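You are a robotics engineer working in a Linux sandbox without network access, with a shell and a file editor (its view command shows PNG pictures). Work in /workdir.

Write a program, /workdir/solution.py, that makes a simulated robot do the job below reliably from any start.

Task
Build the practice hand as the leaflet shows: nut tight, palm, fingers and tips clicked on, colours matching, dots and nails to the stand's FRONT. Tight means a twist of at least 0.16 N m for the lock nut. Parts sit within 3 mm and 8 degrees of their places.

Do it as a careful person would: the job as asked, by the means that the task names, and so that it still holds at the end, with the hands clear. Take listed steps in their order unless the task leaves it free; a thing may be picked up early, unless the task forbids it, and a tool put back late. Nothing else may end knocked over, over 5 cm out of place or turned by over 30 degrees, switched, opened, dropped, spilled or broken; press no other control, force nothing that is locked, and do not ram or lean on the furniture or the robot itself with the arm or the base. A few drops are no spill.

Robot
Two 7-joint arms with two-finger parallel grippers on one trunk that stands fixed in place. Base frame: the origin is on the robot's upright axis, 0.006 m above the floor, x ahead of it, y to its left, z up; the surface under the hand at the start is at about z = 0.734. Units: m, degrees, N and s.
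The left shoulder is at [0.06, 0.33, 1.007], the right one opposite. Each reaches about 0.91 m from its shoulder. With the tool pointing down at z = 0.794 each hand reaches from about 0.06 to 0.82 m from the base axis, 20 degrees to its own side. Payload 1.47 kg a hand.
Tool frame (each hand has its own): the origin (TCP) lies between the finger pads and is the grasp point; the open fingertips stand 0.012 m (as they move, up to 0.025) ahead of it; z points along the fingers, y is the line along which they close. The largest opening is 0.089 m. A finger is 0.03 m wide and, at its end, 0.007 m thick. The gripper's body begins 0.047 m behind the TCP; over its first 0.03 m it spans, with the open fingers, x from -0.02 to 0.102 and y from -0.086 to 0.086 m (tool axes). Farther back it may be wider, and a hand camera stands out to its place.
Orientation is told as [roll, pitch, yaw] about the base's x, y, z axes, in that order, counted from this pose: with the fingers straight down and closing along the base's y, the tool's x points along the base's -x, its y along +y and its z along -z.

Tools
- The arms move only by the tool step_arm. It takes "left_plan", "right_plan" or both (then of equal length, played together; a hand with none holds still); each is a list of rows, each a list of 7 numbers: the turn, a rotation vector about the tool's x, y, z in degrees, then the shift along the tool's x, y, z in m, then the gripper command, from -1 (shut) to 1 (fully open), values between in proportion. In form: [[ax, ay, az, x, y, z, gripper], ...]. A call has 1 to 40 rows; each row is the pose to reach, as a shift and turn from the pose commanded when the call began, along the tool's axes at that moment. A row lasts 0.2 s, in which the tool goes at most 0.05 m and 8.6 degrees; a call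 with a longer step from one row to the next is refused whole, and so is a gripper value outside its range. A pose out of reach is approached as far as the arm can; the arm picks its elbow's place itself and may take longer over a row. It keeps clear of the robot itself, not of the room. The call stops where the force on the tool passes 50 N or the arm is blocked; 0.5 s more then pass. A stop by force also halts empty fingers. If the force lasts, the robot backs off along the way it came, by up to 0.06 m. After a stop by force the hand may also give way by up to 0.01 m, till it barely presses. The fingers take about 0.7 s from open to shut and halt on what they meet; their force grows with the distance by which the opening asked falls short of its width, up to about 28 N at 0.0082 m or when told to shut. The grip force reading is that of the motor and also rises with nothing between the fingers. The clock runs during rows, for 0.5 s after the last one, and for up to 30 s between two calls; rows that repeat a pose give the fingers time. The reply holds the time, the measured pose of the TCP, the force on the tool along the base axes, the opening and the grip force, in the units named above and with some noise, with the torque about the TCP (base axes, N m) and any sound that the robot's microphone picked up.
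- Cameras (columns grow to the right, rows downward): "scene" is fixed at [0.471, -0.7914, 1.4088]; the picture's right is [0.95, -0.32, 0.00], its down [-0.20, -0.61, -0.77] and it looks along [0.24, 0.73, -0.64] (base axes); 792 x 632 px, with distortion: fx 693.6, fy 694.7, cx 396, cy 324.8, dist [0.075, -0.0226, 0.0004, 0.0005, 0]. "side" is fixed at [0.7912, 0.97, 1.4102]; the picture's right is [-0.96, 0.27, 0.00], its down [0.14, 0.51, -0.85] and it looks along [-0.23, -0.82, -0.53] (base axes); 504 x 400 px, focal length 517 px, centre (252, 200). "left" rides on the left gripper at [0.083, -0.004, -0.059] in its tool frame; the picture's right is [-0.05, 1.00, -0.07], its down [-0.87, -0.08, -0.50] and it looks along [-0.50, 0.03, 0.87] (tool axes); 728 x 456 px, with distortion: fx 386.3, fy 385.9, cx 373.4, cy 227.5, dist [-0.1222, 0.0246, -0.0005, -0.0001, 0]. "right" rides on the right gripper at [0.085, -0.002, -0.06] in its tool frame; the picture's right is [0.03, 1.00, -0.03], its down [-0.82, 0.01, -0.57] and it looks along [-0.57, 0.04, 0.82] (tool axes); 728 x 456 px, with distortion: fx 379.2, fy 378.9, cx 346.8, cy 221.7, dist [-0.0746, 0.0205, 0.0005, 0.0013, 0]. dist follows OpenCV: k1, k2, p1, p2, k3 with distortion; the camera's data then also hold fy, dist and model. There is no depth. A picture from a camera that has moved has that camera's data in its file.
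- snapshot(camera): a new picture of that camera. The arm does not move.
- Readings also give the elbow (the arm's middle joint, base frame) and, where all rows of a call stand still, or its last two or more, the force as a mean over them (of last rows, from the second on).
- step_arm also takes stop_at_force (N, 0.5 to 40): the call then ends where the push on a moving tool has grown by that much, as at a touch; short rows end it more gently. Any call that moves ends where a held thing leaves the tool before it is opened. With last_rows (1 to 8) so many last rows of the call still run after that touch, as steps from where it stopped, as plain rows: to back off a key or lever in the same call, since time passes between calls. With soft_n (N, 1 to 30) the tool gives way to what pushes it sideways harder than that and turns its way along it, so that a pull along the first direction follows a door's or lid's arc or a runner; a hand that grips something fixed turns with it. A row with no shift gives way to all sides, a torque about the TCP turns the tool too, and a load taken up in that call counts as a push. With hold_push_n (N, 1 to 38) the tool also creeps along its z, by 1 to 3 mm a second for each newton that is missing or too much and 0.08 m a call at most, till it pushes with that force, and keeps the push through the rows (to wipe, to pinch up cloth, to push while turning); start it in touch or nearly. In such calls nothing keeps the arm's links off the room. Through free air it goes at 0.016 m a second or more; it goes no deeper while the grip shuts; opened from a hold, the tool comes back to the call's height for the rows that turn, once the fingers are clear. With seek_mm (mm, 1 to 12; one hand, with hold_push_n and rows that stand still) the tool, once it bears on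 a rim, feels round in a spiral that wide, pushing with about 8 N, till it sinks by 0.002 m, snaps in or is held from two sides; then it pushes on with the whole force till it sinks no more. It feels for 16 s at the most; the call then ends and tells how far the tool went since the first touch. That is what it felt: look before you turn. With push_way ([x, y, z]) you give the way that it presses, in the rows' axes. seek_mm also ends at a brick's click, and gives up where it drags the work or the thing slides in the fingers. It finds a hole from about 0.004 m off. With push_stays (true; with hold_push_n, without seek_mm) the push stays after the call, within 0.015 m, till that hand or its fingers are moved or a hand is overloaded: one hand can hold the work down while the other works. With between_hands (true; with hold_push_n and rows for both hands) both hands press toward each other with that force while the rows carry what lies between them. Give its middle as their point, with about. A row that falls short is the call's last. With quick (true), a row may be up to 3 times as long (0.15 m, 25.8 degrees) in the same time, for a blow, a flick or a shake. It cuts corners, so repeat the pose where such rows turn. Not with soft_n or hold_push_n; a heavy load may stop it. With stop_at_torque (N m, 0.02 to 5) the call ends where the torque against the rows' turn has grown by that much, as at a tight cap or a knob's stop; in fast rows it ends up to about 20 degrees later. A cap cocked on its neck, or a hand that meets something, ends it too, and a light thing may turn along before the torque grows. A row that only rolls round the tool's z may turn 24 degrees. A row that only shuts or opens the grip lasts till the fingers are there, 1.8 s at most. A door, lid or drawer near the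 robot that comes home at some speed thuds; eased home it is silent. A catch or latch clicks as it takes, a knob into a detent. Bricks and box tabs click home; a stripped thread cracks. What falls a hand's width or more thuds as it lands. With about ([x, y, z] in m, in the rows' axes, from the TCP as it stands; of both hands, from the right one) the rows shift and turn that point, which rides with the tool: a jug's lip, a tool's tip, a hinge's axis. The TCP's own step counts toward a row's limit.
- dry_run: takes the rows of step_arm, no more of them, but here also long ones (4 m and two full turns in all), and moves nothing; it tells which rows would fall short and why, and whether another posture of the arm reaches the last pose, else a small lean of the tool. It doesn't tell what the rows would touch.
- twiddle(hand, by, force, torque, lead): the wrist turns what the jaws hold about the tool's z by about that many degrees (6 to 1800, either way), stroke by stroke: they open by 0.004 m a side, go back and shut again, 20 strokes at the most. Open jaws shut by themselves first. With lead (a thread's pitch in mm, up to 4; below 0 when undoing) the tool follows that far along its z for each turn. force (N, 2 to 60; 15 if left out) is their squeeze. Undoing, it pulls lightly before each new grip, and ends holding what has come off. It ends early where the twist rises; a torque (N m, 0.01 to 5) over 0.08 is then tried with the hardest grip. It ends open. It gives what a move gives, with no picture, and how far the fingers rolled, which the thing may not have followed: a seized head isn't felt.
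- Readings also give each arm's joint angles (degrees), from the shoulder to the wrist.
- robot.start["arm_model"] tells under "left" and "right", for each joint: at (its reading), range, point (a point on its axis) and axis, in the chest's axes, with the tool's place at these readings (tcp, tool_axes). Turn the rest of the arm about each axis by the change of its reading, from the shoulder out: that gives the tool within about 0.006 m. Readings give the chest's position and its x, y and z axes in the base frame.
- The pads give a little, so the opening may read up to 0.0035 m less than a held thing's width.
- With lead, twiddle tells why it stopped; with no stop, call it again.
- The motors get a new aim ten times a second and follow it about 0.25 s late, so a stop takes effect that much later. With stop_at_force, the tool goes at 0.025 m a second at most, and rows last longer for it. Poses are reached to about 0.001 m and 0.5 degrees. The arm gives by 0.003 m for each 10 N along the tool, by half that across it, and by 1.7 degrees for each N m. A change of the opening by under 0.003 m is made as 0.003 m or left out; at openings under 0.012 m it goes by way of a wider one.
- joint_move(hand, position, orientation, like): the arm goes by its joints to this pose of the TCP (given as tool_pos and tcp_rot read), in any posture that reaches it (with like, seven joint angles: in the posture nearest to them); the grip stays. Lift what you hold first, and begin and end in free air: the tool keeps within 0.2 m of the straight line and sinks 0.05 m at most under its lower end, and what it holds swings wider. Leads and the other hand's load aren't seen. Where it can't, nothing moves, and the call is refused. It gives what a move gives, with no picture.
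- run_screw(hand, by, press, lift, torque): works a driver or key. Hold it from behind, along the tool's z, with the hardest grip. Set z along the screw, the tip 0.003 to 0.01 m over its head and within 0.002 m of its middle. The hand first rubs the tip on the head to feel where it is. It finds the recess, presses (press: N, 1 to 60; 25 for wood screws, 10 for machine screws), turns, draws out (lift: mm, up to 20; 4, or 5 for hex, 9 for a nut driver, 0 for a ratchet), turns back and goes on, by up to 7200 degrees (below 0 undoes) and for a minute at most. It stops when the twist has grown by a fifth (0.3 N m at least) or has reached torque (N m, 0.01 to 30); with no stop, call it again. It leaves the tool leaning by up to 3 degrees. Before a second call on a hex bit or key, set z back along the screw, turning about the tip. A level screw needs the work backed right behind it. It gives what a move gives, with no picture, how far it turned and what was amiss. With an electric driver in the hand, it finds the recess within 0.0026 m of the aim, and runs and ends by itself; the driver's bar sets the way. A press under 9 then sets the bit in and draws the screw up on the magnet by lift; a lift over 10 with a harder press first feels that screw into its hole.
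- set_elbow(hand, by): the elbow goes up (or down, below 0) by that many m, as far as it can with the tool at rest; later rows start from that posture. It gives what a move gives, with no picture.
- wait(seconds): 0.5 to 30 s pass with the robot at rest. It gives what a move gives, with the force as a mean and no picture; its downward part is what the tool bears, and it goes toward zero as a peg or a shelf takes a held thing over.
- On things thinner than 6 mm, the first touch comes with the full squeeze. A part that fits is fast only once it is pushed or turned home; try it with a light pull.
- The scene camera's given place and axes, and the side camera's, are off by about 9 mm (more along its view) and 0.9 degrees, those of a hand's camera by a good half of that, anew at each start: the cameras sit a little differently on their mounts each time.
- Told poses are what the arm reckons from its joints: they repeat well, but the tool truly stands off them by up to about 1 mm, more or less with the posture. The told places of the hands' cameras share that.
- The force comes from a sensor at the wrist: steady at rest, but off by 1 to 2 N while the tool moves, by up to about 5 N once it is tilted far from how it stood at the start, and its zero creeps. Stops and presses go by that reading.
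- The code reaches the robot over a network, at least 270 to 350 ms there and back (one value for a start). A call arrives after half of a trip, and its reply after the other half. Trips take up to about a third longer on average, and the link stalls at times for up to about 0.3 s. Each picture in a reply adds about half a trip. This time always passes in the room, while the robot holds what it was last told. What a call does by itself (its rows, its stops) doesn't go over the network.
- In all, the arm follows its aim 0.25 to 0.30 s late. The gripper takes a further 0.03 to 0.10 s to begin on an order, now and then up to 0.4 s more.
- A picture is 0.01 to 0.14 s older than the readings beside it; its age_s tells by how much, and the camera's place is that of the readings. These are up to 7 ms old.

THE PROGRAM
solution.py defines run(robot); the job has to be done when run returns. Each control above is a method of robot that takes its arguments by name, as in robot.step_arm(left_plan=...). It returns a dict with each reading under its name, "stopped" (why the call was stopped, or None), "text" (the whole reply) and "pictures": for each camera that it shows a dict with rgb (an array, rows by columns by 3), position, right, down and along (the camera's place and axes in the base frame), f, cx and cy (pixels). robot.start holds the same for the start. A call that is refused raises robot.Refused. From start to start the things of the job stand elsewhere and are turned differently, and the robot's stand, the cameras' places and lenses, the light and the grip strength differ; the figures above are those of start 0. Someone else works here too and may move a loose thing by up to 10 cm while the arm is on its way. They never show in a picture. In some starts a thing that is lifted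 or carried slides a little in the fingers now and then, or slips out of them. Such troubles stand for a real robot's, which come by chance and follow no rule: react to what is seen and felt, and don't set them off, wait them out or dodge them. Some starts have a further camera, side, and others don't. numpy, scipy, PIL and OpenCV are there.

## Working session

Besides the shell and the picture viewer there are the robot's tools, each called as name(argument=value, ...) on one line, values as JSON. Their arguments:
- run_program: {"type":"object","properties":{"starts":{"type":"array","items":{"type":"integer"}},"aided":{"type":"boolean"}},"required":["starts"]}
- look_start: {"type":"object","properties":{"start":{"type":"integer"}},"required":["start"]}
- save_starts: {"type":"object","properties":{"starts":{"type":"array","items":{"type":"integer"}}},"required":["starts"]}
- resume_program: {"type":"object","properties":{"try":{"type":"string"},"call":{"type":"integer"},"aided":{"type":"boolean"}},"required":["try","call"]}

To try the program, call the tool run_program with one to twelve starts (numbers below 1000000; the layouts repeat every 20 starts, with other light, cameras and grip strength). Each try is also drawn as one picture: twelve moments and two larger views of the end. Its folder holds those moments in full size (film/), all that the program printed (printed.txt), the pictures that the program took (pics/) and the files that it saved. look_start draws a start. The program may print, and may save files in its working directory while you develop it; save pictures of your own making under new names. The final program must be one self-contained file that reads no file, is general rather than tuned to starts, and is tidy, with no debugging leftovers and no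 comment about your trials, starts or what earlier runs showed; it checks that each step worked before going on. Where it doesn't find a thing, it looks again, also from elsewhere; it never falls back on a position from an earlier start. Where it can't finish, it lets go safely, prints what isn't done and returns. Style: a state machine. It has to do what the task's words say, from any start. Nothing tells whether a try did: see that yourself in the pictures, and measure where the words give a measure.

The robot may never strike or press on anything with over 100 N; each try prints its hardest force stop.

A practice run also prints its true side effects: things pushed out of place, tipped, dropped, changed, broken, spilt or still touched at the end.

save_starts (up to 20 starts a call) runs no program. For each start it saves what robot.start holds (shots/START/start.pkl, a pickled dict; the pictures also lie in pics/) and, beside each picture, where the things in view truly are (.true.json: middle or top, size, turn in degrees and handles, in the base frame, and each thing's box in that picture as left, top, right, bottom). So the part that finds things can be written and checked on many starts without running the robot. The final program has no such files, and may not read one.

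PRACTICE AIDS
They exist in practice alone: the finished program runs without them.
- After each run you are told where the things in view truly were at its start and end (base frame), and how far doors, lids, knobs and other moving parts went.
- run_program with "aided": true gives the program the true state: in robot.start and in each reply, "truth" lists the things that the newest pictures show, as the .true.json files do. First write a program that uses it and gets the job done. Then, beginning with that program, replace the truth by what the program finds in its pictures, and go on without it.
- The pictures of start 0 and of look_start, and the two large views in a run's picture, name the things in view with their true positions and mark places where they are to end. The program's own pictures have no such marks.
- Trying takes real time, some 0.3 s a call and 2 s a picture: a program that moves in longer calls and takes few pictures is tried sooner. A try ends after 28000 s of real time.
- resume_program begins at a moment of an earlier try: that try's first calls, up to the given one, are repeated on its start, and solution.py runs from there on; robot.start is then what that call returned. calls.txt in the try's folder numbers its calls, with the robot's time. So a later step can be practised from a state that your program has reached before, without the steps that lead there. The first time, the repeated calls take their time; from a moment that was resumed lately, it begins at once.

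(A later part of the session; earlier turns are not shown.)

View /workdir/v/m.png

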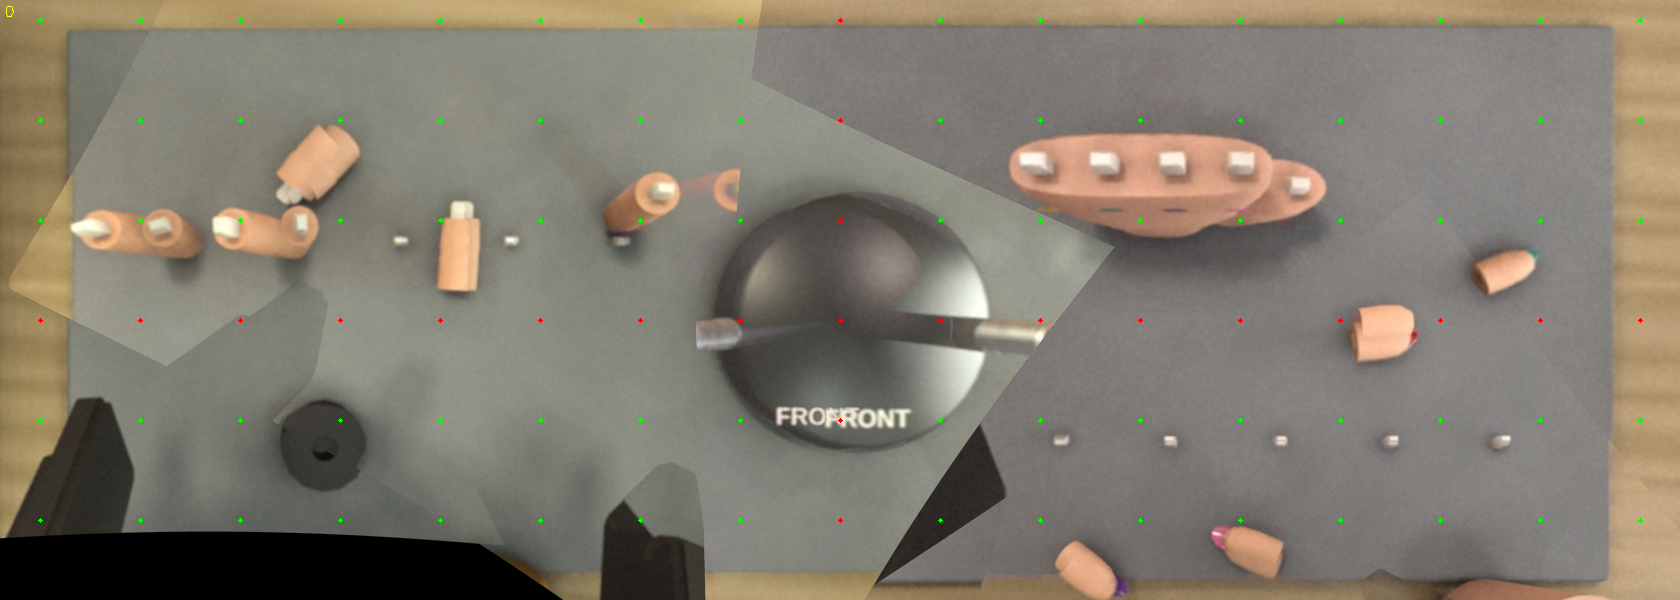

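```bash
cd /workdir && ls -la . src dev runs && cat src/a_geometry.py src/b_solids.py src/c_parts.py
```

```text
.:
total 44
drwxr-xr-x  9 agent agent 4096 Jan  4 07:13 .
drwxr-xr-x 22 root  root  4096 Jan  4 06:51 ..
drwxr-xr-x  2 agent agent 4096 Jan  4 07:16 dev
drwxr-xr-x  2 agent agent 4096 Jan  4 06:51 pics
drwxr-xr-x  5 agent agent 4096 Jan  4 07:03 runs
drwxr-xr-x 22 agent agent 4096 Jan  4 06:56 shots
-rw-r--r--  1 agent agent 7764 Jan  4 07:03 solution.py
drwxr-xr-x  2 agent agent 4096 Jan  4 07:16 src
drwxr-xr-x  3 agent agent 4096 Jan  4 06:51 start0
drwxr-xr-x  2 agent agent 4096 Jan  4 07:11 v

dev:
total 72
drwxr-xr-x 2 agent agent 4096 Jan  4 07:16 .
drwxr-xr-x 9 agent agent 4096 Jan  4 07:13 ..
-rw-r--r-- 1 agent agent 3965 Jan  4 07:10 ba.py
-rw-r--r-- 1 agent agent 9426 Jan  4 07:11 ba4.pkl
-rw-r--r-- 1 agent agent 1862 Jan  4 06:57 base0.py
-rw-r--r-- 1 agent agent 1262 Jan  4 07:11 d4.py
-rw-r--r-- 1 agent agent 1423 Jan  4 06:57 ex1.py
-rw-r--r-- 1 agent agent 1637 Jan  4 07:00 ex2.py
-rw-r--r-- 1 agent agent 2761 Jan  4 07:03 ex3.py
-rw-r--r-- 1 agent agent 3141 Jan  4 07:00 kin0.py
-rw-r--r-- 1 agent agent  878 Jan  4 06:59 mont.py
-rw-r--r-- 1 agent agent 3876 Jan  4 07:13 sf1.py
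-rw-r--r-- 1 agent agent 2996 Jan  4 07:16 sf2.py
-rw-r--r-- 1 agent agent  962 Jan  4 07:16 sf3.py
-rw-r--r-- 1 agent agent 5071 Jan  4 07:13 shapefit.py

runs:
total 20
drwxr-xr-x 5 agent agent 4096 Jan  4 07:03 .
drwxr-xr-x 9 agent agent 4096 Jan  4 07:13 ..
drwxr-xr-x 4 agent agent 4096 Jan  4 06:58 002_start0
drwxr-xr-x 4 agent agent 4096 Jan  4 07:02 003_start0
drwxr-xr-x 4 agent agent 4096 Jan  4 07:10 004_start0

src:
total 36
drwxr-xr-x 2 agent agent 4096 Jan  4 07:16 .
drwxr-xr-x 9 agent agent 4096 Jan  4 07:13 ..
-rw-r--r-- 1 agent agent 2767 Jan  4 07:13 a_geometry.py
-rw-r--r-- 1 agent agent 3661 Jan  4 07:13 b_solids.py
-rw-r--r-- 1 agent agent 3090 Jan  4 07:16 c_parts.py
-rw-r--r-- 1 agent agent 8933 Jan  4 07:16 d_arm.py
-rw-r--r-- 1 agent agent 2923 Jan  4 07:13 e_view.py
"""Builds the practice hand: collar, sleeve, lock nut, palm, five fingers, five tips.

The parts are found by fitting their shapes to the hand cameras' pictures, grasps are planned
against what was seen, and each step is checked before the next begins.
Lengths are in mm and angles in degrees; a pose is a 4 x 4 matrix.
"""
import itertools
from dataclasses import dataclass, field
from enum import Enum, auto
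from functools import cached_property, lru_cache

import cv2
import numpy as np
from scipy import ndimage
from scipy.optimize import least_squares
from scipy.spatial import ConvexHull
from scipy.spatial.transform import Rotation

X, Y, Z = np.eye(3)
WORLD = np.eye(4)
HANDS = ("left", "right")
OTHER = {"left": "right", "right": "left"}


# ---------------------------------------------------------------- geometry

def norm(v):
    return np.linalg.norm(v, axis=-1)


def unit(v):
    v = np.asarray(v, float)
    return v / np.maximum(norm(v), 1e-12)[..., None]


def wrap(angle):
    return (angle + 180) % 360 - 180


def heading(v):
    return np.degrees(np.arctan2(v[1], v[0]))


def angle_between(a, b):
    return np.degrees(np.arccos(np.clip(unit(a) @ unit(b), -1, 1)))


def rot(axis, angle):
    """Rotation matrices about the x (0), y (1) or z (2) axis."""
    a = np.radians(np.asarray(angle, float))
    i, j = (axis + 1) % 3, (axis + 2) % 3
    R = np.zeros(a.shape + (3, 3))
    R[..., axis, axis] = 1
    R[..., i, i] = R[..., j, j] = np.cos(a)
    R[..., j, i] = np.sin(a)
    R[..., i, j] = -R[..., j, i]
    return R


def turn(vector):
    return Rotation.from_rotvec(vector, degrees=True).as_matrix()


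def turn_of(T):
    return Rotation.from_matrix(T[..., :3, :3]).as_rotvec(degrees=True)


def turn_onto(a, b):
    """The smallest rotation that takes direction a to direction b."""
    return turn(unit(np.cross(a, b)) * angle_between(a, b))


def pose(R=WORLD[:3, :3], p=(0, 0, 0)):
    T = np.zeros(np.shape(R)[:-2] + (4, 4))
    T[..., :3, :3], T[..., :3, 3], T[..., 3, 3] = R, p, 1
    return T


def shift(v):
    return pose(p=v)


def inv(T):
    return pose(T[:3, :3].T, -T[:3, 3] @ T[:3, :3])


def apply(T, points):
    return np.asarray(points) @ T[:3, :3].T + T[:3, 3]


def about(R, point):
    """The rotation R about a point, as a pose."""
    return pose(R, point - R @ point)


def frame(z, x):
    """Axes with the given z, and x as near to the given one as it can be."""
    z = unit(z)
    y = unit(np.cross(z, x))
    return np.stack([np.cross(y, z), y, z], 1)


def apart(A, B):
    """The distance and the angle between two poses."""
    return norm(A[:3, 3] - B[:3, 3]), norm(turn_of(inv(A) @ B))


def blend(A, B, share):
    D = inv(A) @ B
    return A @ pose(turn(turn_of(D) * share), D[:3, 3] * share)


# ---------------------------------------------------------------- shapes

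def ring(a, b, z, n=24, power=2.0, x=0.0):
    """A level superellipse with half axes a and b."""
    t = np.arange(n) * 2 * np.pi / n
    c, s = np.cos(t), np.sin(t)
    return np.c_[x + a * np.sign(c) * abs(c) ** (2 / power),
                 b * np.sign(s) * abs(s) ** (2 / power), np.full(n, z)]


def box(xs, ys, zs):
    return np.array(list(itertools.product(xs, ys, zs)), float)


class Solid:
    """A convex body of one colour."""

    def __init__(self, colour, *corners):
        self.colour = colour
        self.corners = np.vstack(corners)
        self.middle = (self.corners.min(0) + self.corners.max(0)) / 2
        self.radius = norm(self.corners - self.middle).max()

    @cached_property
    def hull(self):
        return ConvexHull(self.corners)

    @cached_property
    def planes(self):
        return np.unique(self.hull.equations.round(5), axis=0)

    def distance(self, points):
        """A lower bound of the points' distance; negative inside."""
        return (points @ self.planes[:, :3].T + self.planes[:, 3]).max(-1)

    def crossed(self, points, eye, margin, behind=False):
        """Whether the sight lines to the points (with behind: also past them) meet the body."""
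        way = unit(eye - points)
        hit = norm(np.cross(self.middle - points, way)) < self.radius + margin
        if hit.any():
            height = points[hit] @ self.planes[:, :3].T + self.planes[:, 3] - margin
            slope = way[hit] @ self.planes[:, :3].T + 1e-9
            t = -height / slope
            enter = np.where(slope < 0, t, -np.inf).max(1)
            leave = np.minimum(np.where(slope > 0, t, np.inf).min(1), norm(eye - points[hit]))
            hit[hit] = leave > (enter if behind else np.maximum(enter, 0))
        return hit

    def surface(self, spacing):
        """Points spread over the surface, and their normals."""
        a, b, c = self.corners[self.hull.simplices].transpose(1, 0, 2)
        area = np.cumsum(norm(np.cross(b - a, c - a)) / 2)
        k = np.arange(int(area[-1] / spacing ** 2) + 12) + 0.5
        face = np.searchsorted(area, k / len(k) * area[-1])
        u, v = np.sqrt(k * 0.7548777 % 1)[:, None], (k * 0.5698403 % 1)[:, None]
        points = (1 - u) * a[face] + u * (1 - v) * b[face] + u * v * c[face]
        return points, self.hull.equations[face, :3]


class Mark:
    """A flat patch on a body (dot, hole, face), seen where the view is steep enough."""

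    def __init__(self, colour, corners, normal, steep=0.35):
        self.colour, self.corners, self.normal, self.steep = colour, corners, normal, steep
        self.middle = corners.mean(0)


class Shape:
    """A thing made of solids and marks. Its z runs up from its foot and its front is -y."""

    def __init__(self, solids, marks=()):
        self.solids, self.marks = list(solids), list(marks)
        self.corners = np.vstack([s.corners for s in self.solids])
        self.middle = (self.corners.min(0) + self.corners.max(0)) / 2
        self.radius = norm(self.corners - self.middle).max()
        self.height = self.corners[:, 2].max()

    @cached_property
    def cloud(self):
        return np.vstack([self.corners] + [s.surface(3.5)[0] for s in self.solids])

    def distance(self, points, within=30.0):
        """The least distance of the points from the shape, if it is under within."""
        least = within
        for solid in self.solids:
            near = points[norm(points - solid.middle) < solid.radius + least]
            if len(near):
                least = min(least, solid.distance(near).min())
        return least


# ---------------------------------------------------------------- the kit

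BOARD_X, BOARD_Y, BOARD_THICK = (-390, 390), (-130, 150), 8
ROD_TOP, THREAD_TOP = 108, 88


def peg(x, z, height, a, b, colour="white"):
    return Solid(colour, box((x - a, x + a), (-b, b), (z, z + height - 2)),
                 box((x - a + 0.8, x + a - 0.8), (0.8 - b, b - 0.8), (z + height,)))


def dot(colour, x, y, z, radius):
    return Mark(colour, ring(radius, radius, 0, 12)[:, [0, 2, 1]] + [x, y, z], -Y, 0.3)


def socket(a, b):
    return Mark("hole", box((-a, a), (-b, b), (0,)), -Z, 0.45)


def drum(colour, radius, height):
    return Solid(colour, ring(radius, radius, 0, 32), ring(radius, radius, height, 32))


def bore(top):
    return [Mark("hole", ring(6.2, 6.2, top, 16), Z, 0.55), Mark("hole", ring(6.2, 6.2, 0, 16), -Z, 0.55)]


def finger_shape(colour, a, length):
    b = 0.93 * a
    body = Solid("skin", ring(a, b, 0), ring(a, b, 0.55 * length), ring(0.92 * a, 0.92 * b, length))
    return Shape([body, peg(0, length, 9, 3.5, 2.25)], [dot(colour, 0, -b - 0.4, 8.2, 3.7), socket(4.35, 2.9)])


def tip_shape(colour, a):
    b = 0.92 * a
    body = [ring(s * a, s * b, z) for s, z in ((1, 0), (1, 12), (0.89, 20.2), (0.61, 25), (0.24, 26.9))]
    nail = [ring(0.75 * a * np.sin(t), 1.6 * np.sin(t), 13.5 * np.cos(t), 10) + [0, -0.92 * b, 20]
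            for t in np.radians([8, 35, 62, 90, 118, 145, 172])]
    return Shape([Solid("skin", *body), Solid(colour, *nail)], [socket(3.85, 2.6)])


@dataclass(frozen=True)
class Digit:
    name: str
    colour: str
    x: float
    z: float
    half_width: float
    length: float


DIGITS = (Digit("thumb", "red", 61, 44, 10.5, 30), Digit("index", "pink", 34.5, 90, 9.0, 46),
          Digit("middle", "purple", 11.5, 90, 9.25, 55), Digit("ring", "teal", -11.5, 90, 8.85, 49),
          Digit("little", "yellow", -34.5, 90, 8.0, 34))


def palm_shape():
    wrist, *hand = [ring(a, b, z, 28, 3) for a, b, z in (
        (23.9, 17.8, 0), (28.4, 17.5, 19), (41, 16.6, 45), (46.8, 13.8, 77), (45.8, 10.9, 90))]
    ball = [ring(a, b, z, 20, 2, x) for a, b, z, x in (
        (11.9, 14.6, 18.1, 33.3), (21.8, 13.4, 35.4, 49.7), (23.2, 12.2, 44, 50.9))]
    return Shape([Solid("skin", *hand), Solid("skin", wrist, hand[0]), Solid("skin", *ball)]
                 + [peg(d.x, d.z, 12, 4.05, 2.55) for d in DIGITS],
                 [dot(d.colour, min(d.x, 57), -14.3, d.z - 8, 4.3) for d in DIGITS] + [socket(5.3, 3.2)])


PALM = palm_shape()
COLLAR = Shape([drum("brass", 28.1, 14)], bore(6) + [Mark("brass", ring(24.2, 24.2, 14, 32), Z, 0.4)])
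SLEEVE = Shape([drum("skin", 23.5, 52)], bore(52) + [Mark("skin", ring(23.5, 23.5, 52, 32), Z, 0.3)])
NUT = Shape([drum("black", 20.8, 12)], bore(12))
STAND = Shape([Solid("black", ring(61.3, 61.3, 0, 48), ring(61.7, 61.7, 15, 48), ring(58, 58, 18.5, 48)),
               Solid("steel", ring(5.8, 5.8, 18, 16), ring(5.8, 5.8, THREAD_TOP, 16)),
               peg(0, THREAD_TOP, ROD_TOP - THREAD_TOP, 4.75, 2.65, "steel")])
BOARD = Shape([Solid("grey", box(BOARD_X, BOARD_Y, (-BOARD_THICK, 0)))])
```

```bash
cd /workdir && cat src/d_arm.py src/e_view.py
```

```text
# ---------------------------------------------------------------- the robot

FULL_OPEN = 88.8
TOOL_DOWN = np.diag([-1.0, 1.0, -1.0])


def fingertip(opening):
    """How far the fingertips stand ahead of the TCP; they swing on 55 mm links."""
    return np.sqrt(55 ** 2 - (opening / 2 - 9) ** 2) - 30


@lru_cache(maxsize=None)
def gripper_boxes(narrow, wide):
    """Boxes (low and high corner, tool axes) that hold the gripper between two openings; pads first."""
    far, near, y0, y1 = fingertip(max(narrow, min(wide, 18))), fingertip(wide), narrow / 2, wide / 2
    jaw = [((-16, y0, near - 39), (16, y1 + 6.6, far)),
           ((-9, y0 + 6, near - 41), (9, y1 + 13, far - 10)),
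           ((-16, y0 + 4, -47), (16, y1 + 18, far - 39)),
           ((-8, y0 + 4, near - 70), (8, y1 + 31, far - 47)),
           ((-8, 20, -85), (8, 51 + 0.78 * y1, far - 58 - 0.35 * y0))]
    mirrored = [((a[0], -b[1], a[2]), (b[0], -a[1], b[2])) for a, b in jaw]
    body = [((-24, -51, -82), (38, 51, -46)), ((-38, -53, -175), (38, 53, -82)),
            ((-55, -19, -120), (-30, 19, -80)), ((30, -7, -125), (66, 7, -93)),
            ((66, -20, -105), (112, 20, -54))]
    return np.array([b for pair in zip(jaw, mirrored) for b in pair] + body, float)


@lru_cache(maxsize=None)
def gripper_shape(opening):
    return Shape([Solid("black", box(*b.T)) for b in gripper_boxes(opening, opening)[:-2]])


def open_pads_shape():
    """The outline of the open jaws, exact enough to tell where a hand camera sits."""
    end, y, t = fingertip(FULL_OPEN), FULL_OPEN / 2, np.radians([0, 30, 60, 90])
    x, z = np.r_[11 + 5 * np.cos(t), 16], np.r_[end - 5 + 5 * np.sin(t), end - 36]
    solids = []
    for side in (1, -1):
        layers = [np.c_[flip * x * (1 - bevel / 16), np.full(5, side * (y + depth)), z - bevel]
                  for depth, bevel in ((0, 1.1), (2.2, 0), (6.6, 0)) for flip in (1, -1)]
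        solids += [Solid("black", *layers),
                   Solid("black", box((-8, 8), (side * (y + 6), side * (y + 13.4)), (end - 41, end - 11.6))),
                   Solid(None, box((-18, 18), (side * (y - 1), side * (y + 25)), (end - 70, end - 33)))]
    return Shape(solids)


class Trouble(Exception):
    """A step did not go as planned."""


class Kinematics:
    """Forward and inverse kinematics of one arm."""

    UPPER, FORE, HAND = np.array([[52.5, 0, 293], [-77.5, 0, 342.5], [-76, 0, 246.9]])
    FLANGE = np.diag([-1.0, -1.0, 1.0])
    STRETCH = 645.0

    def __init__(self, model, chest):
        self.shoulder = (np.array(chest) + model["point"][0]) * 1e3
        self.low, self.high = np.array(model["range"]).T
        self.sense = np.where(np.arange(7) % 2, 1, np.sign(model["axis"][0][2]))

    def forward(self, joints):
        """The tool's pose, and the places of the elbow, the forearm's bend, the wrist and the hand's back."""
        q = np.moveaxis(joints * self.sense, -1, 0)
        upper = rot(2, q[0]) @ rot(1, q[1]) @ rot(2, q[2])
        fore = upper @ rot(1, q[3])
        hand = fore @ rot(2, q[4]) @ rot(1, q[5])
        elbow = self.shoulder + upper @ self.UPPER
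        wrist = elbow + fore @ self.FORE
        links = [elbow, elbow + fore @ [-77.5, 0, 110], wrist, wrist + hand @ [-76, 0, 0], wrist + hand @ [-76, 0, 60]]
        return pose(hand @ rot(2, q[6]) @ self.FLANGE, wrist + hand @ self.HAND), np.stack(links, -2)

    def postures(self, T):
        """Joint angles that reach a pose, one set for each of many angles of the last joint."""
        q7 = np.repeat(np.arange(-171.0, 172, 2), 2)
        hand = T[:3, :3] @ self.FLANGE @ rot(2, -q7)
        wrist = T[:3, 3] - hand @ self.HAND - self.shoulder
        span, way = norm(wrist), unit(wrist)
        if span.min() > self.STRETCH:
            return np.zeros((0, 7))
        a, b = norm(self.UPPER), norm(self.FORE)
        with np.errstate(invalid="ignore"):
            q4 = np.degrees(np.arccos((span ** 2 - a * a - b * b) / (2 * a * b))) + angle_between(self.UPPER, self.FORE)
            local = self.UPPER + rot(1, q4) @ self.FORE
            lean = heading((local[:, 2], local[:, 0]))
            wx, wz = (way * hand[:, :, 0]).sum(1), (way * hand[:, :, 2]).sum(1)
            swing = np.degrees(np.arccos(np.cos(np.radians(q4 - lean)) / np.hypot(wx, wz)))
            q6 = wrap(heading((wz, -wx)) + swing * np.resize([1, -1], len(q7)))
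        good = np.isfinite(q6) & (span < self.STRETCH)
        q4, q6, q7, hand, way, lean = (v[good] for v in (q4, q6, q7, hand, way, lean))
        hinge = unit(np.cross(way, (hand @ rot(1, -q6))[:, :, 2]))
        upper = np.stack([np.cross(hinge, way), hinge, way], 2) @ rot(1, -lean)
        fore = upper @ rot(1, q4)
        q5 = heading(((hinge * hand[:, :, 1]).sum(1), -(fore[:, :, 0] * hand[:, :, 1]).sum(1)))
        q1, q3 = heading(upper[:, :2, 2].T), heading((-upper[:, 2, 0], upper[:, 2, 1]))
        q2 = np.degrees(np.arccos(np.clip(upper[:, 2, 2], -1, 1)))
        both = np.r_[np.c_[q1, q2, q3, q4, q5, q6, q7], np.c_[wrap(q1 + 180), -q2, wrap(q3 + 180), q4, q5, q6, q7]]
        both *= self.sense
        return both[self.allowed(both)]

    def allowed(self, joints):
        return ((joints > self.low + 8) & (joints < self.high - 8)).all(-1)

    def strain(self, joints):
        """How awkward postures are: near a joint's end, stretched, or with the elbow low."""
        used = (2 * joints - self.low - self.high) / (self.high - self.low)
        elbow = self.forward(joints)[1][..., 0, 2] - self.shoulder[2]
        return (used ** 6).sum(-1) + (np.maximum(55 - joints[..., 3], 0) / 20) ** 2 + (300 - elbow) / 300

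    def nudged(self, joints, offset):
        """The nearest posture that has the TCP shifted by offset, however the tool then points."""
        goal = self.forward(joints)[0][:3, 3] + offset
        for _ in range(6):
            here, *moved = self.forward(joints + np.r_[np.zeros((1, 7)), np.eye(7)])[0][:, :3, 3]
            slope = moved - here
            joints = joints + slope @ np.linalg.solve(slope.T @ slope + np.eye(3), goal - here)
        return np.clip(joints, self.low + 9, self.high - 9)


class Rig:
    """The robot's controls and its latest readings."""

    def __init__(self, robot):
        self.robot, self.reading = robot, robot.start
        self.arms = {h: Kinematics(robot.start["arm_model"][h], robot.start["chest position"]) for h in HANDS}
        self.asked = {h: self.opening(h) for h in HANDS}

    def call(self, control, **arguments):
        try:
            reply = getattr(self.robot, control)(**arguments)
        except self.robot.Refused as refusal:
            raise Trouble(f"{control} was refused: {refusal}") from None
        if "left_tool_pos" in reply:
            self.reading = reply
        return reply

    def tool(self, hand):
        R = Rotation.from_euler("xyz", self.reading[f"{hand}_tcp_rot"], degrees=True).as_matrix()
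        return pose(R @ TOOL_DOWN, np.array(self.reading[f"{hand}_tool_pos"]) * 1e3)

    def joints(self, hand):
        return np.array(self.reading[f"{hand}_joint angles"])

    def opening(self, hand):
        return self.reading[f"{hand}_gripper_width"] * 1e3

    def force(self, hand):
        return np.array(self.reading[f"{hand}_ft_force"])

    def torque(self, hand, point):
        """The torque on the tool about a point, in N m."""
        lever = (self.tool(hand)[:3, 3] - point) / 1e3
        return np.array(self.reading[f"{hand}_torque"]) + np.cross(lever, self.force(hand))

    def row(self, hand, step=WORLD):
        return [*turn_of(step).tolist(), *(step[:3, 3] / 1e3).tolist(),
                float(np.clip(2 * self.asked[hand] / FULL_OPEN - 1, -1, 1))]

    def play(self, hand, rows, **options):
        return self.call("step_arm", **{f"{hand}_plan": rows}, **options)

    def glide(self, hand, *goals, pace=20.0, rest=0, **options):
        """Moves the tool along straight lines through the goals, by pace mm a row."""
        back = inv(self.tool(hand))
        steps, rows = [WORLD] + [back @ goal for goal in goals], []
        for A, B in itertools.pairwise(steps):
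            distance, angle = apart(A, B)
            count = int(max(distance / pace, angle / 6)) + 1
            rows += [self.row(hand, blend(A, B, (i + 1) / count)) for i in range(count)]
        rows += rows[-1:] * rest
        if len(rows) > 40:
            rows = [rows[i] for i in np.linspace(0, len(rows) - 1, 40).round().astype(int)]
        return self.play(hand, rows, **options)

    def jaws(self, hand, opening):
        self.asked[hand] = opening
        return self.play(hand, [self.row(hand)])

    def swing(self, hand, joints):
        T = self.arms[hand].forward(joints)[0]
        angles = Rotation.from_matrix(T[:3, :3] @ TOOL_DOWN).as_euler("xyz", degrees=True)
        return self.call("joint_move", hand=hand, position=(T[:3, 3] / 1e3).tolist(),
                         orientation=angles.tolist(), like=joints.tolist())


# ---------------------------------------------------------------- pictures

class View:
    """One picture with its camera."""

    def __init__(self, picture):
        self.rgb = np.ascontiguousarray(picture["rgb"], np.uint8)
        self.size = np.array(self.rgb.shape[1::-1])
        self.focal = np.array([picture["f"], picture.get("fy", picture["f"])])
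        self.centre = np.array([picture["cx"], picture["cy"]]) - 0.5
        self.dist = np.array(picture.get("dist", np.zeros(5)), float)
        axes = np.c_[picture["right"], picture["down"], picture["along"]]
        self.told = pose(Rotation.from_matrix(axes).as_matrix(), np.array(picture["position"]) * 1e3)
        self.pose = self.told
        self.grey = np.full(3, 110.0)
        self.blockers = []

    def project(self, points, base=WORLD):
        c = apply(inv(self.pose) @ base, points)
        depth = np.maximum(c[..., 2], 1.0)
        x, y = np.clip(c[..., 0] / depth, -2.5, 2.5), np.clip(c[..., 1] / depth, -2.5, 2.5)
        k1, k2, p1, p2, k3 = self.dist
        r = np.minimum(x * x + y * y, 2.5)
        gain = 1 + r * (k1 + r * (k2 + r * k3)) + 2 * (p1 * y + p2 * x)
        return np.stack([x * gain + p2 * r, y * gain + p1 * r], -1) * self.focal + self.centre

    def rays(self, pixels):
        """The directions of pixels, in the camera's axes."""
        flat = ((np.asarray(pixels, float) - self.centre) / self.focal).reshape(-1, 1, 2)
        flat = cv2.undistortPointsIter(flat, np.eye(3), self.dist, None, None, (3, 30, 1e-8))
        return unit(np.c_[flat[:, 0], np.ones(len(flat))])

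    def inside(self, pixels, border=3):
        return ((pixels > border) & (pixels < self.size - 1 - border)).all(-1)

    def shows(self, points, others=(), margin=1.0):
        """Which of the points are in the picture and behind no gripper or other thing."""
        shown = self.inside(self.project(points))
        eye, middle = self.pose[:3, 3], points.mean(0)
        spread = norm(points - middle).max() + margin
        for shape, T in (*self.blockers, *others):
            back = inv(T)
            here, at, local = apply(back, eye), apply(back, middle), apply(back, points)
            way = unit(at - here)
            for solid in shape.solids:
                off = solid.middle - here
                if off @ off - (off @ way) ** 2 < (solid.radius + spread) ** 2:
                    shown &= ~solid.crossed(local, here, margin)
        return shown

    @cached_property
    def smooth(self):
        """The picture, denoised and scaled so that the board's grey is 1."""
        return cv2.GaussianBlur((self.rgb / self.grey).astype(np.float32), (0, 0), 0.7)

    def sample(self, pixels):
        flat = pixels.astype(np.float32).reshape(len(pixels), -1, 2)
        colours = cv2.remap(self.smooth, flat, None, cv2.INTER_LINEAR, borderMode=cv2.BORDER_REPLICATE)
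        return colours.reshape(pixels.shape[:-1] + (3,))
```

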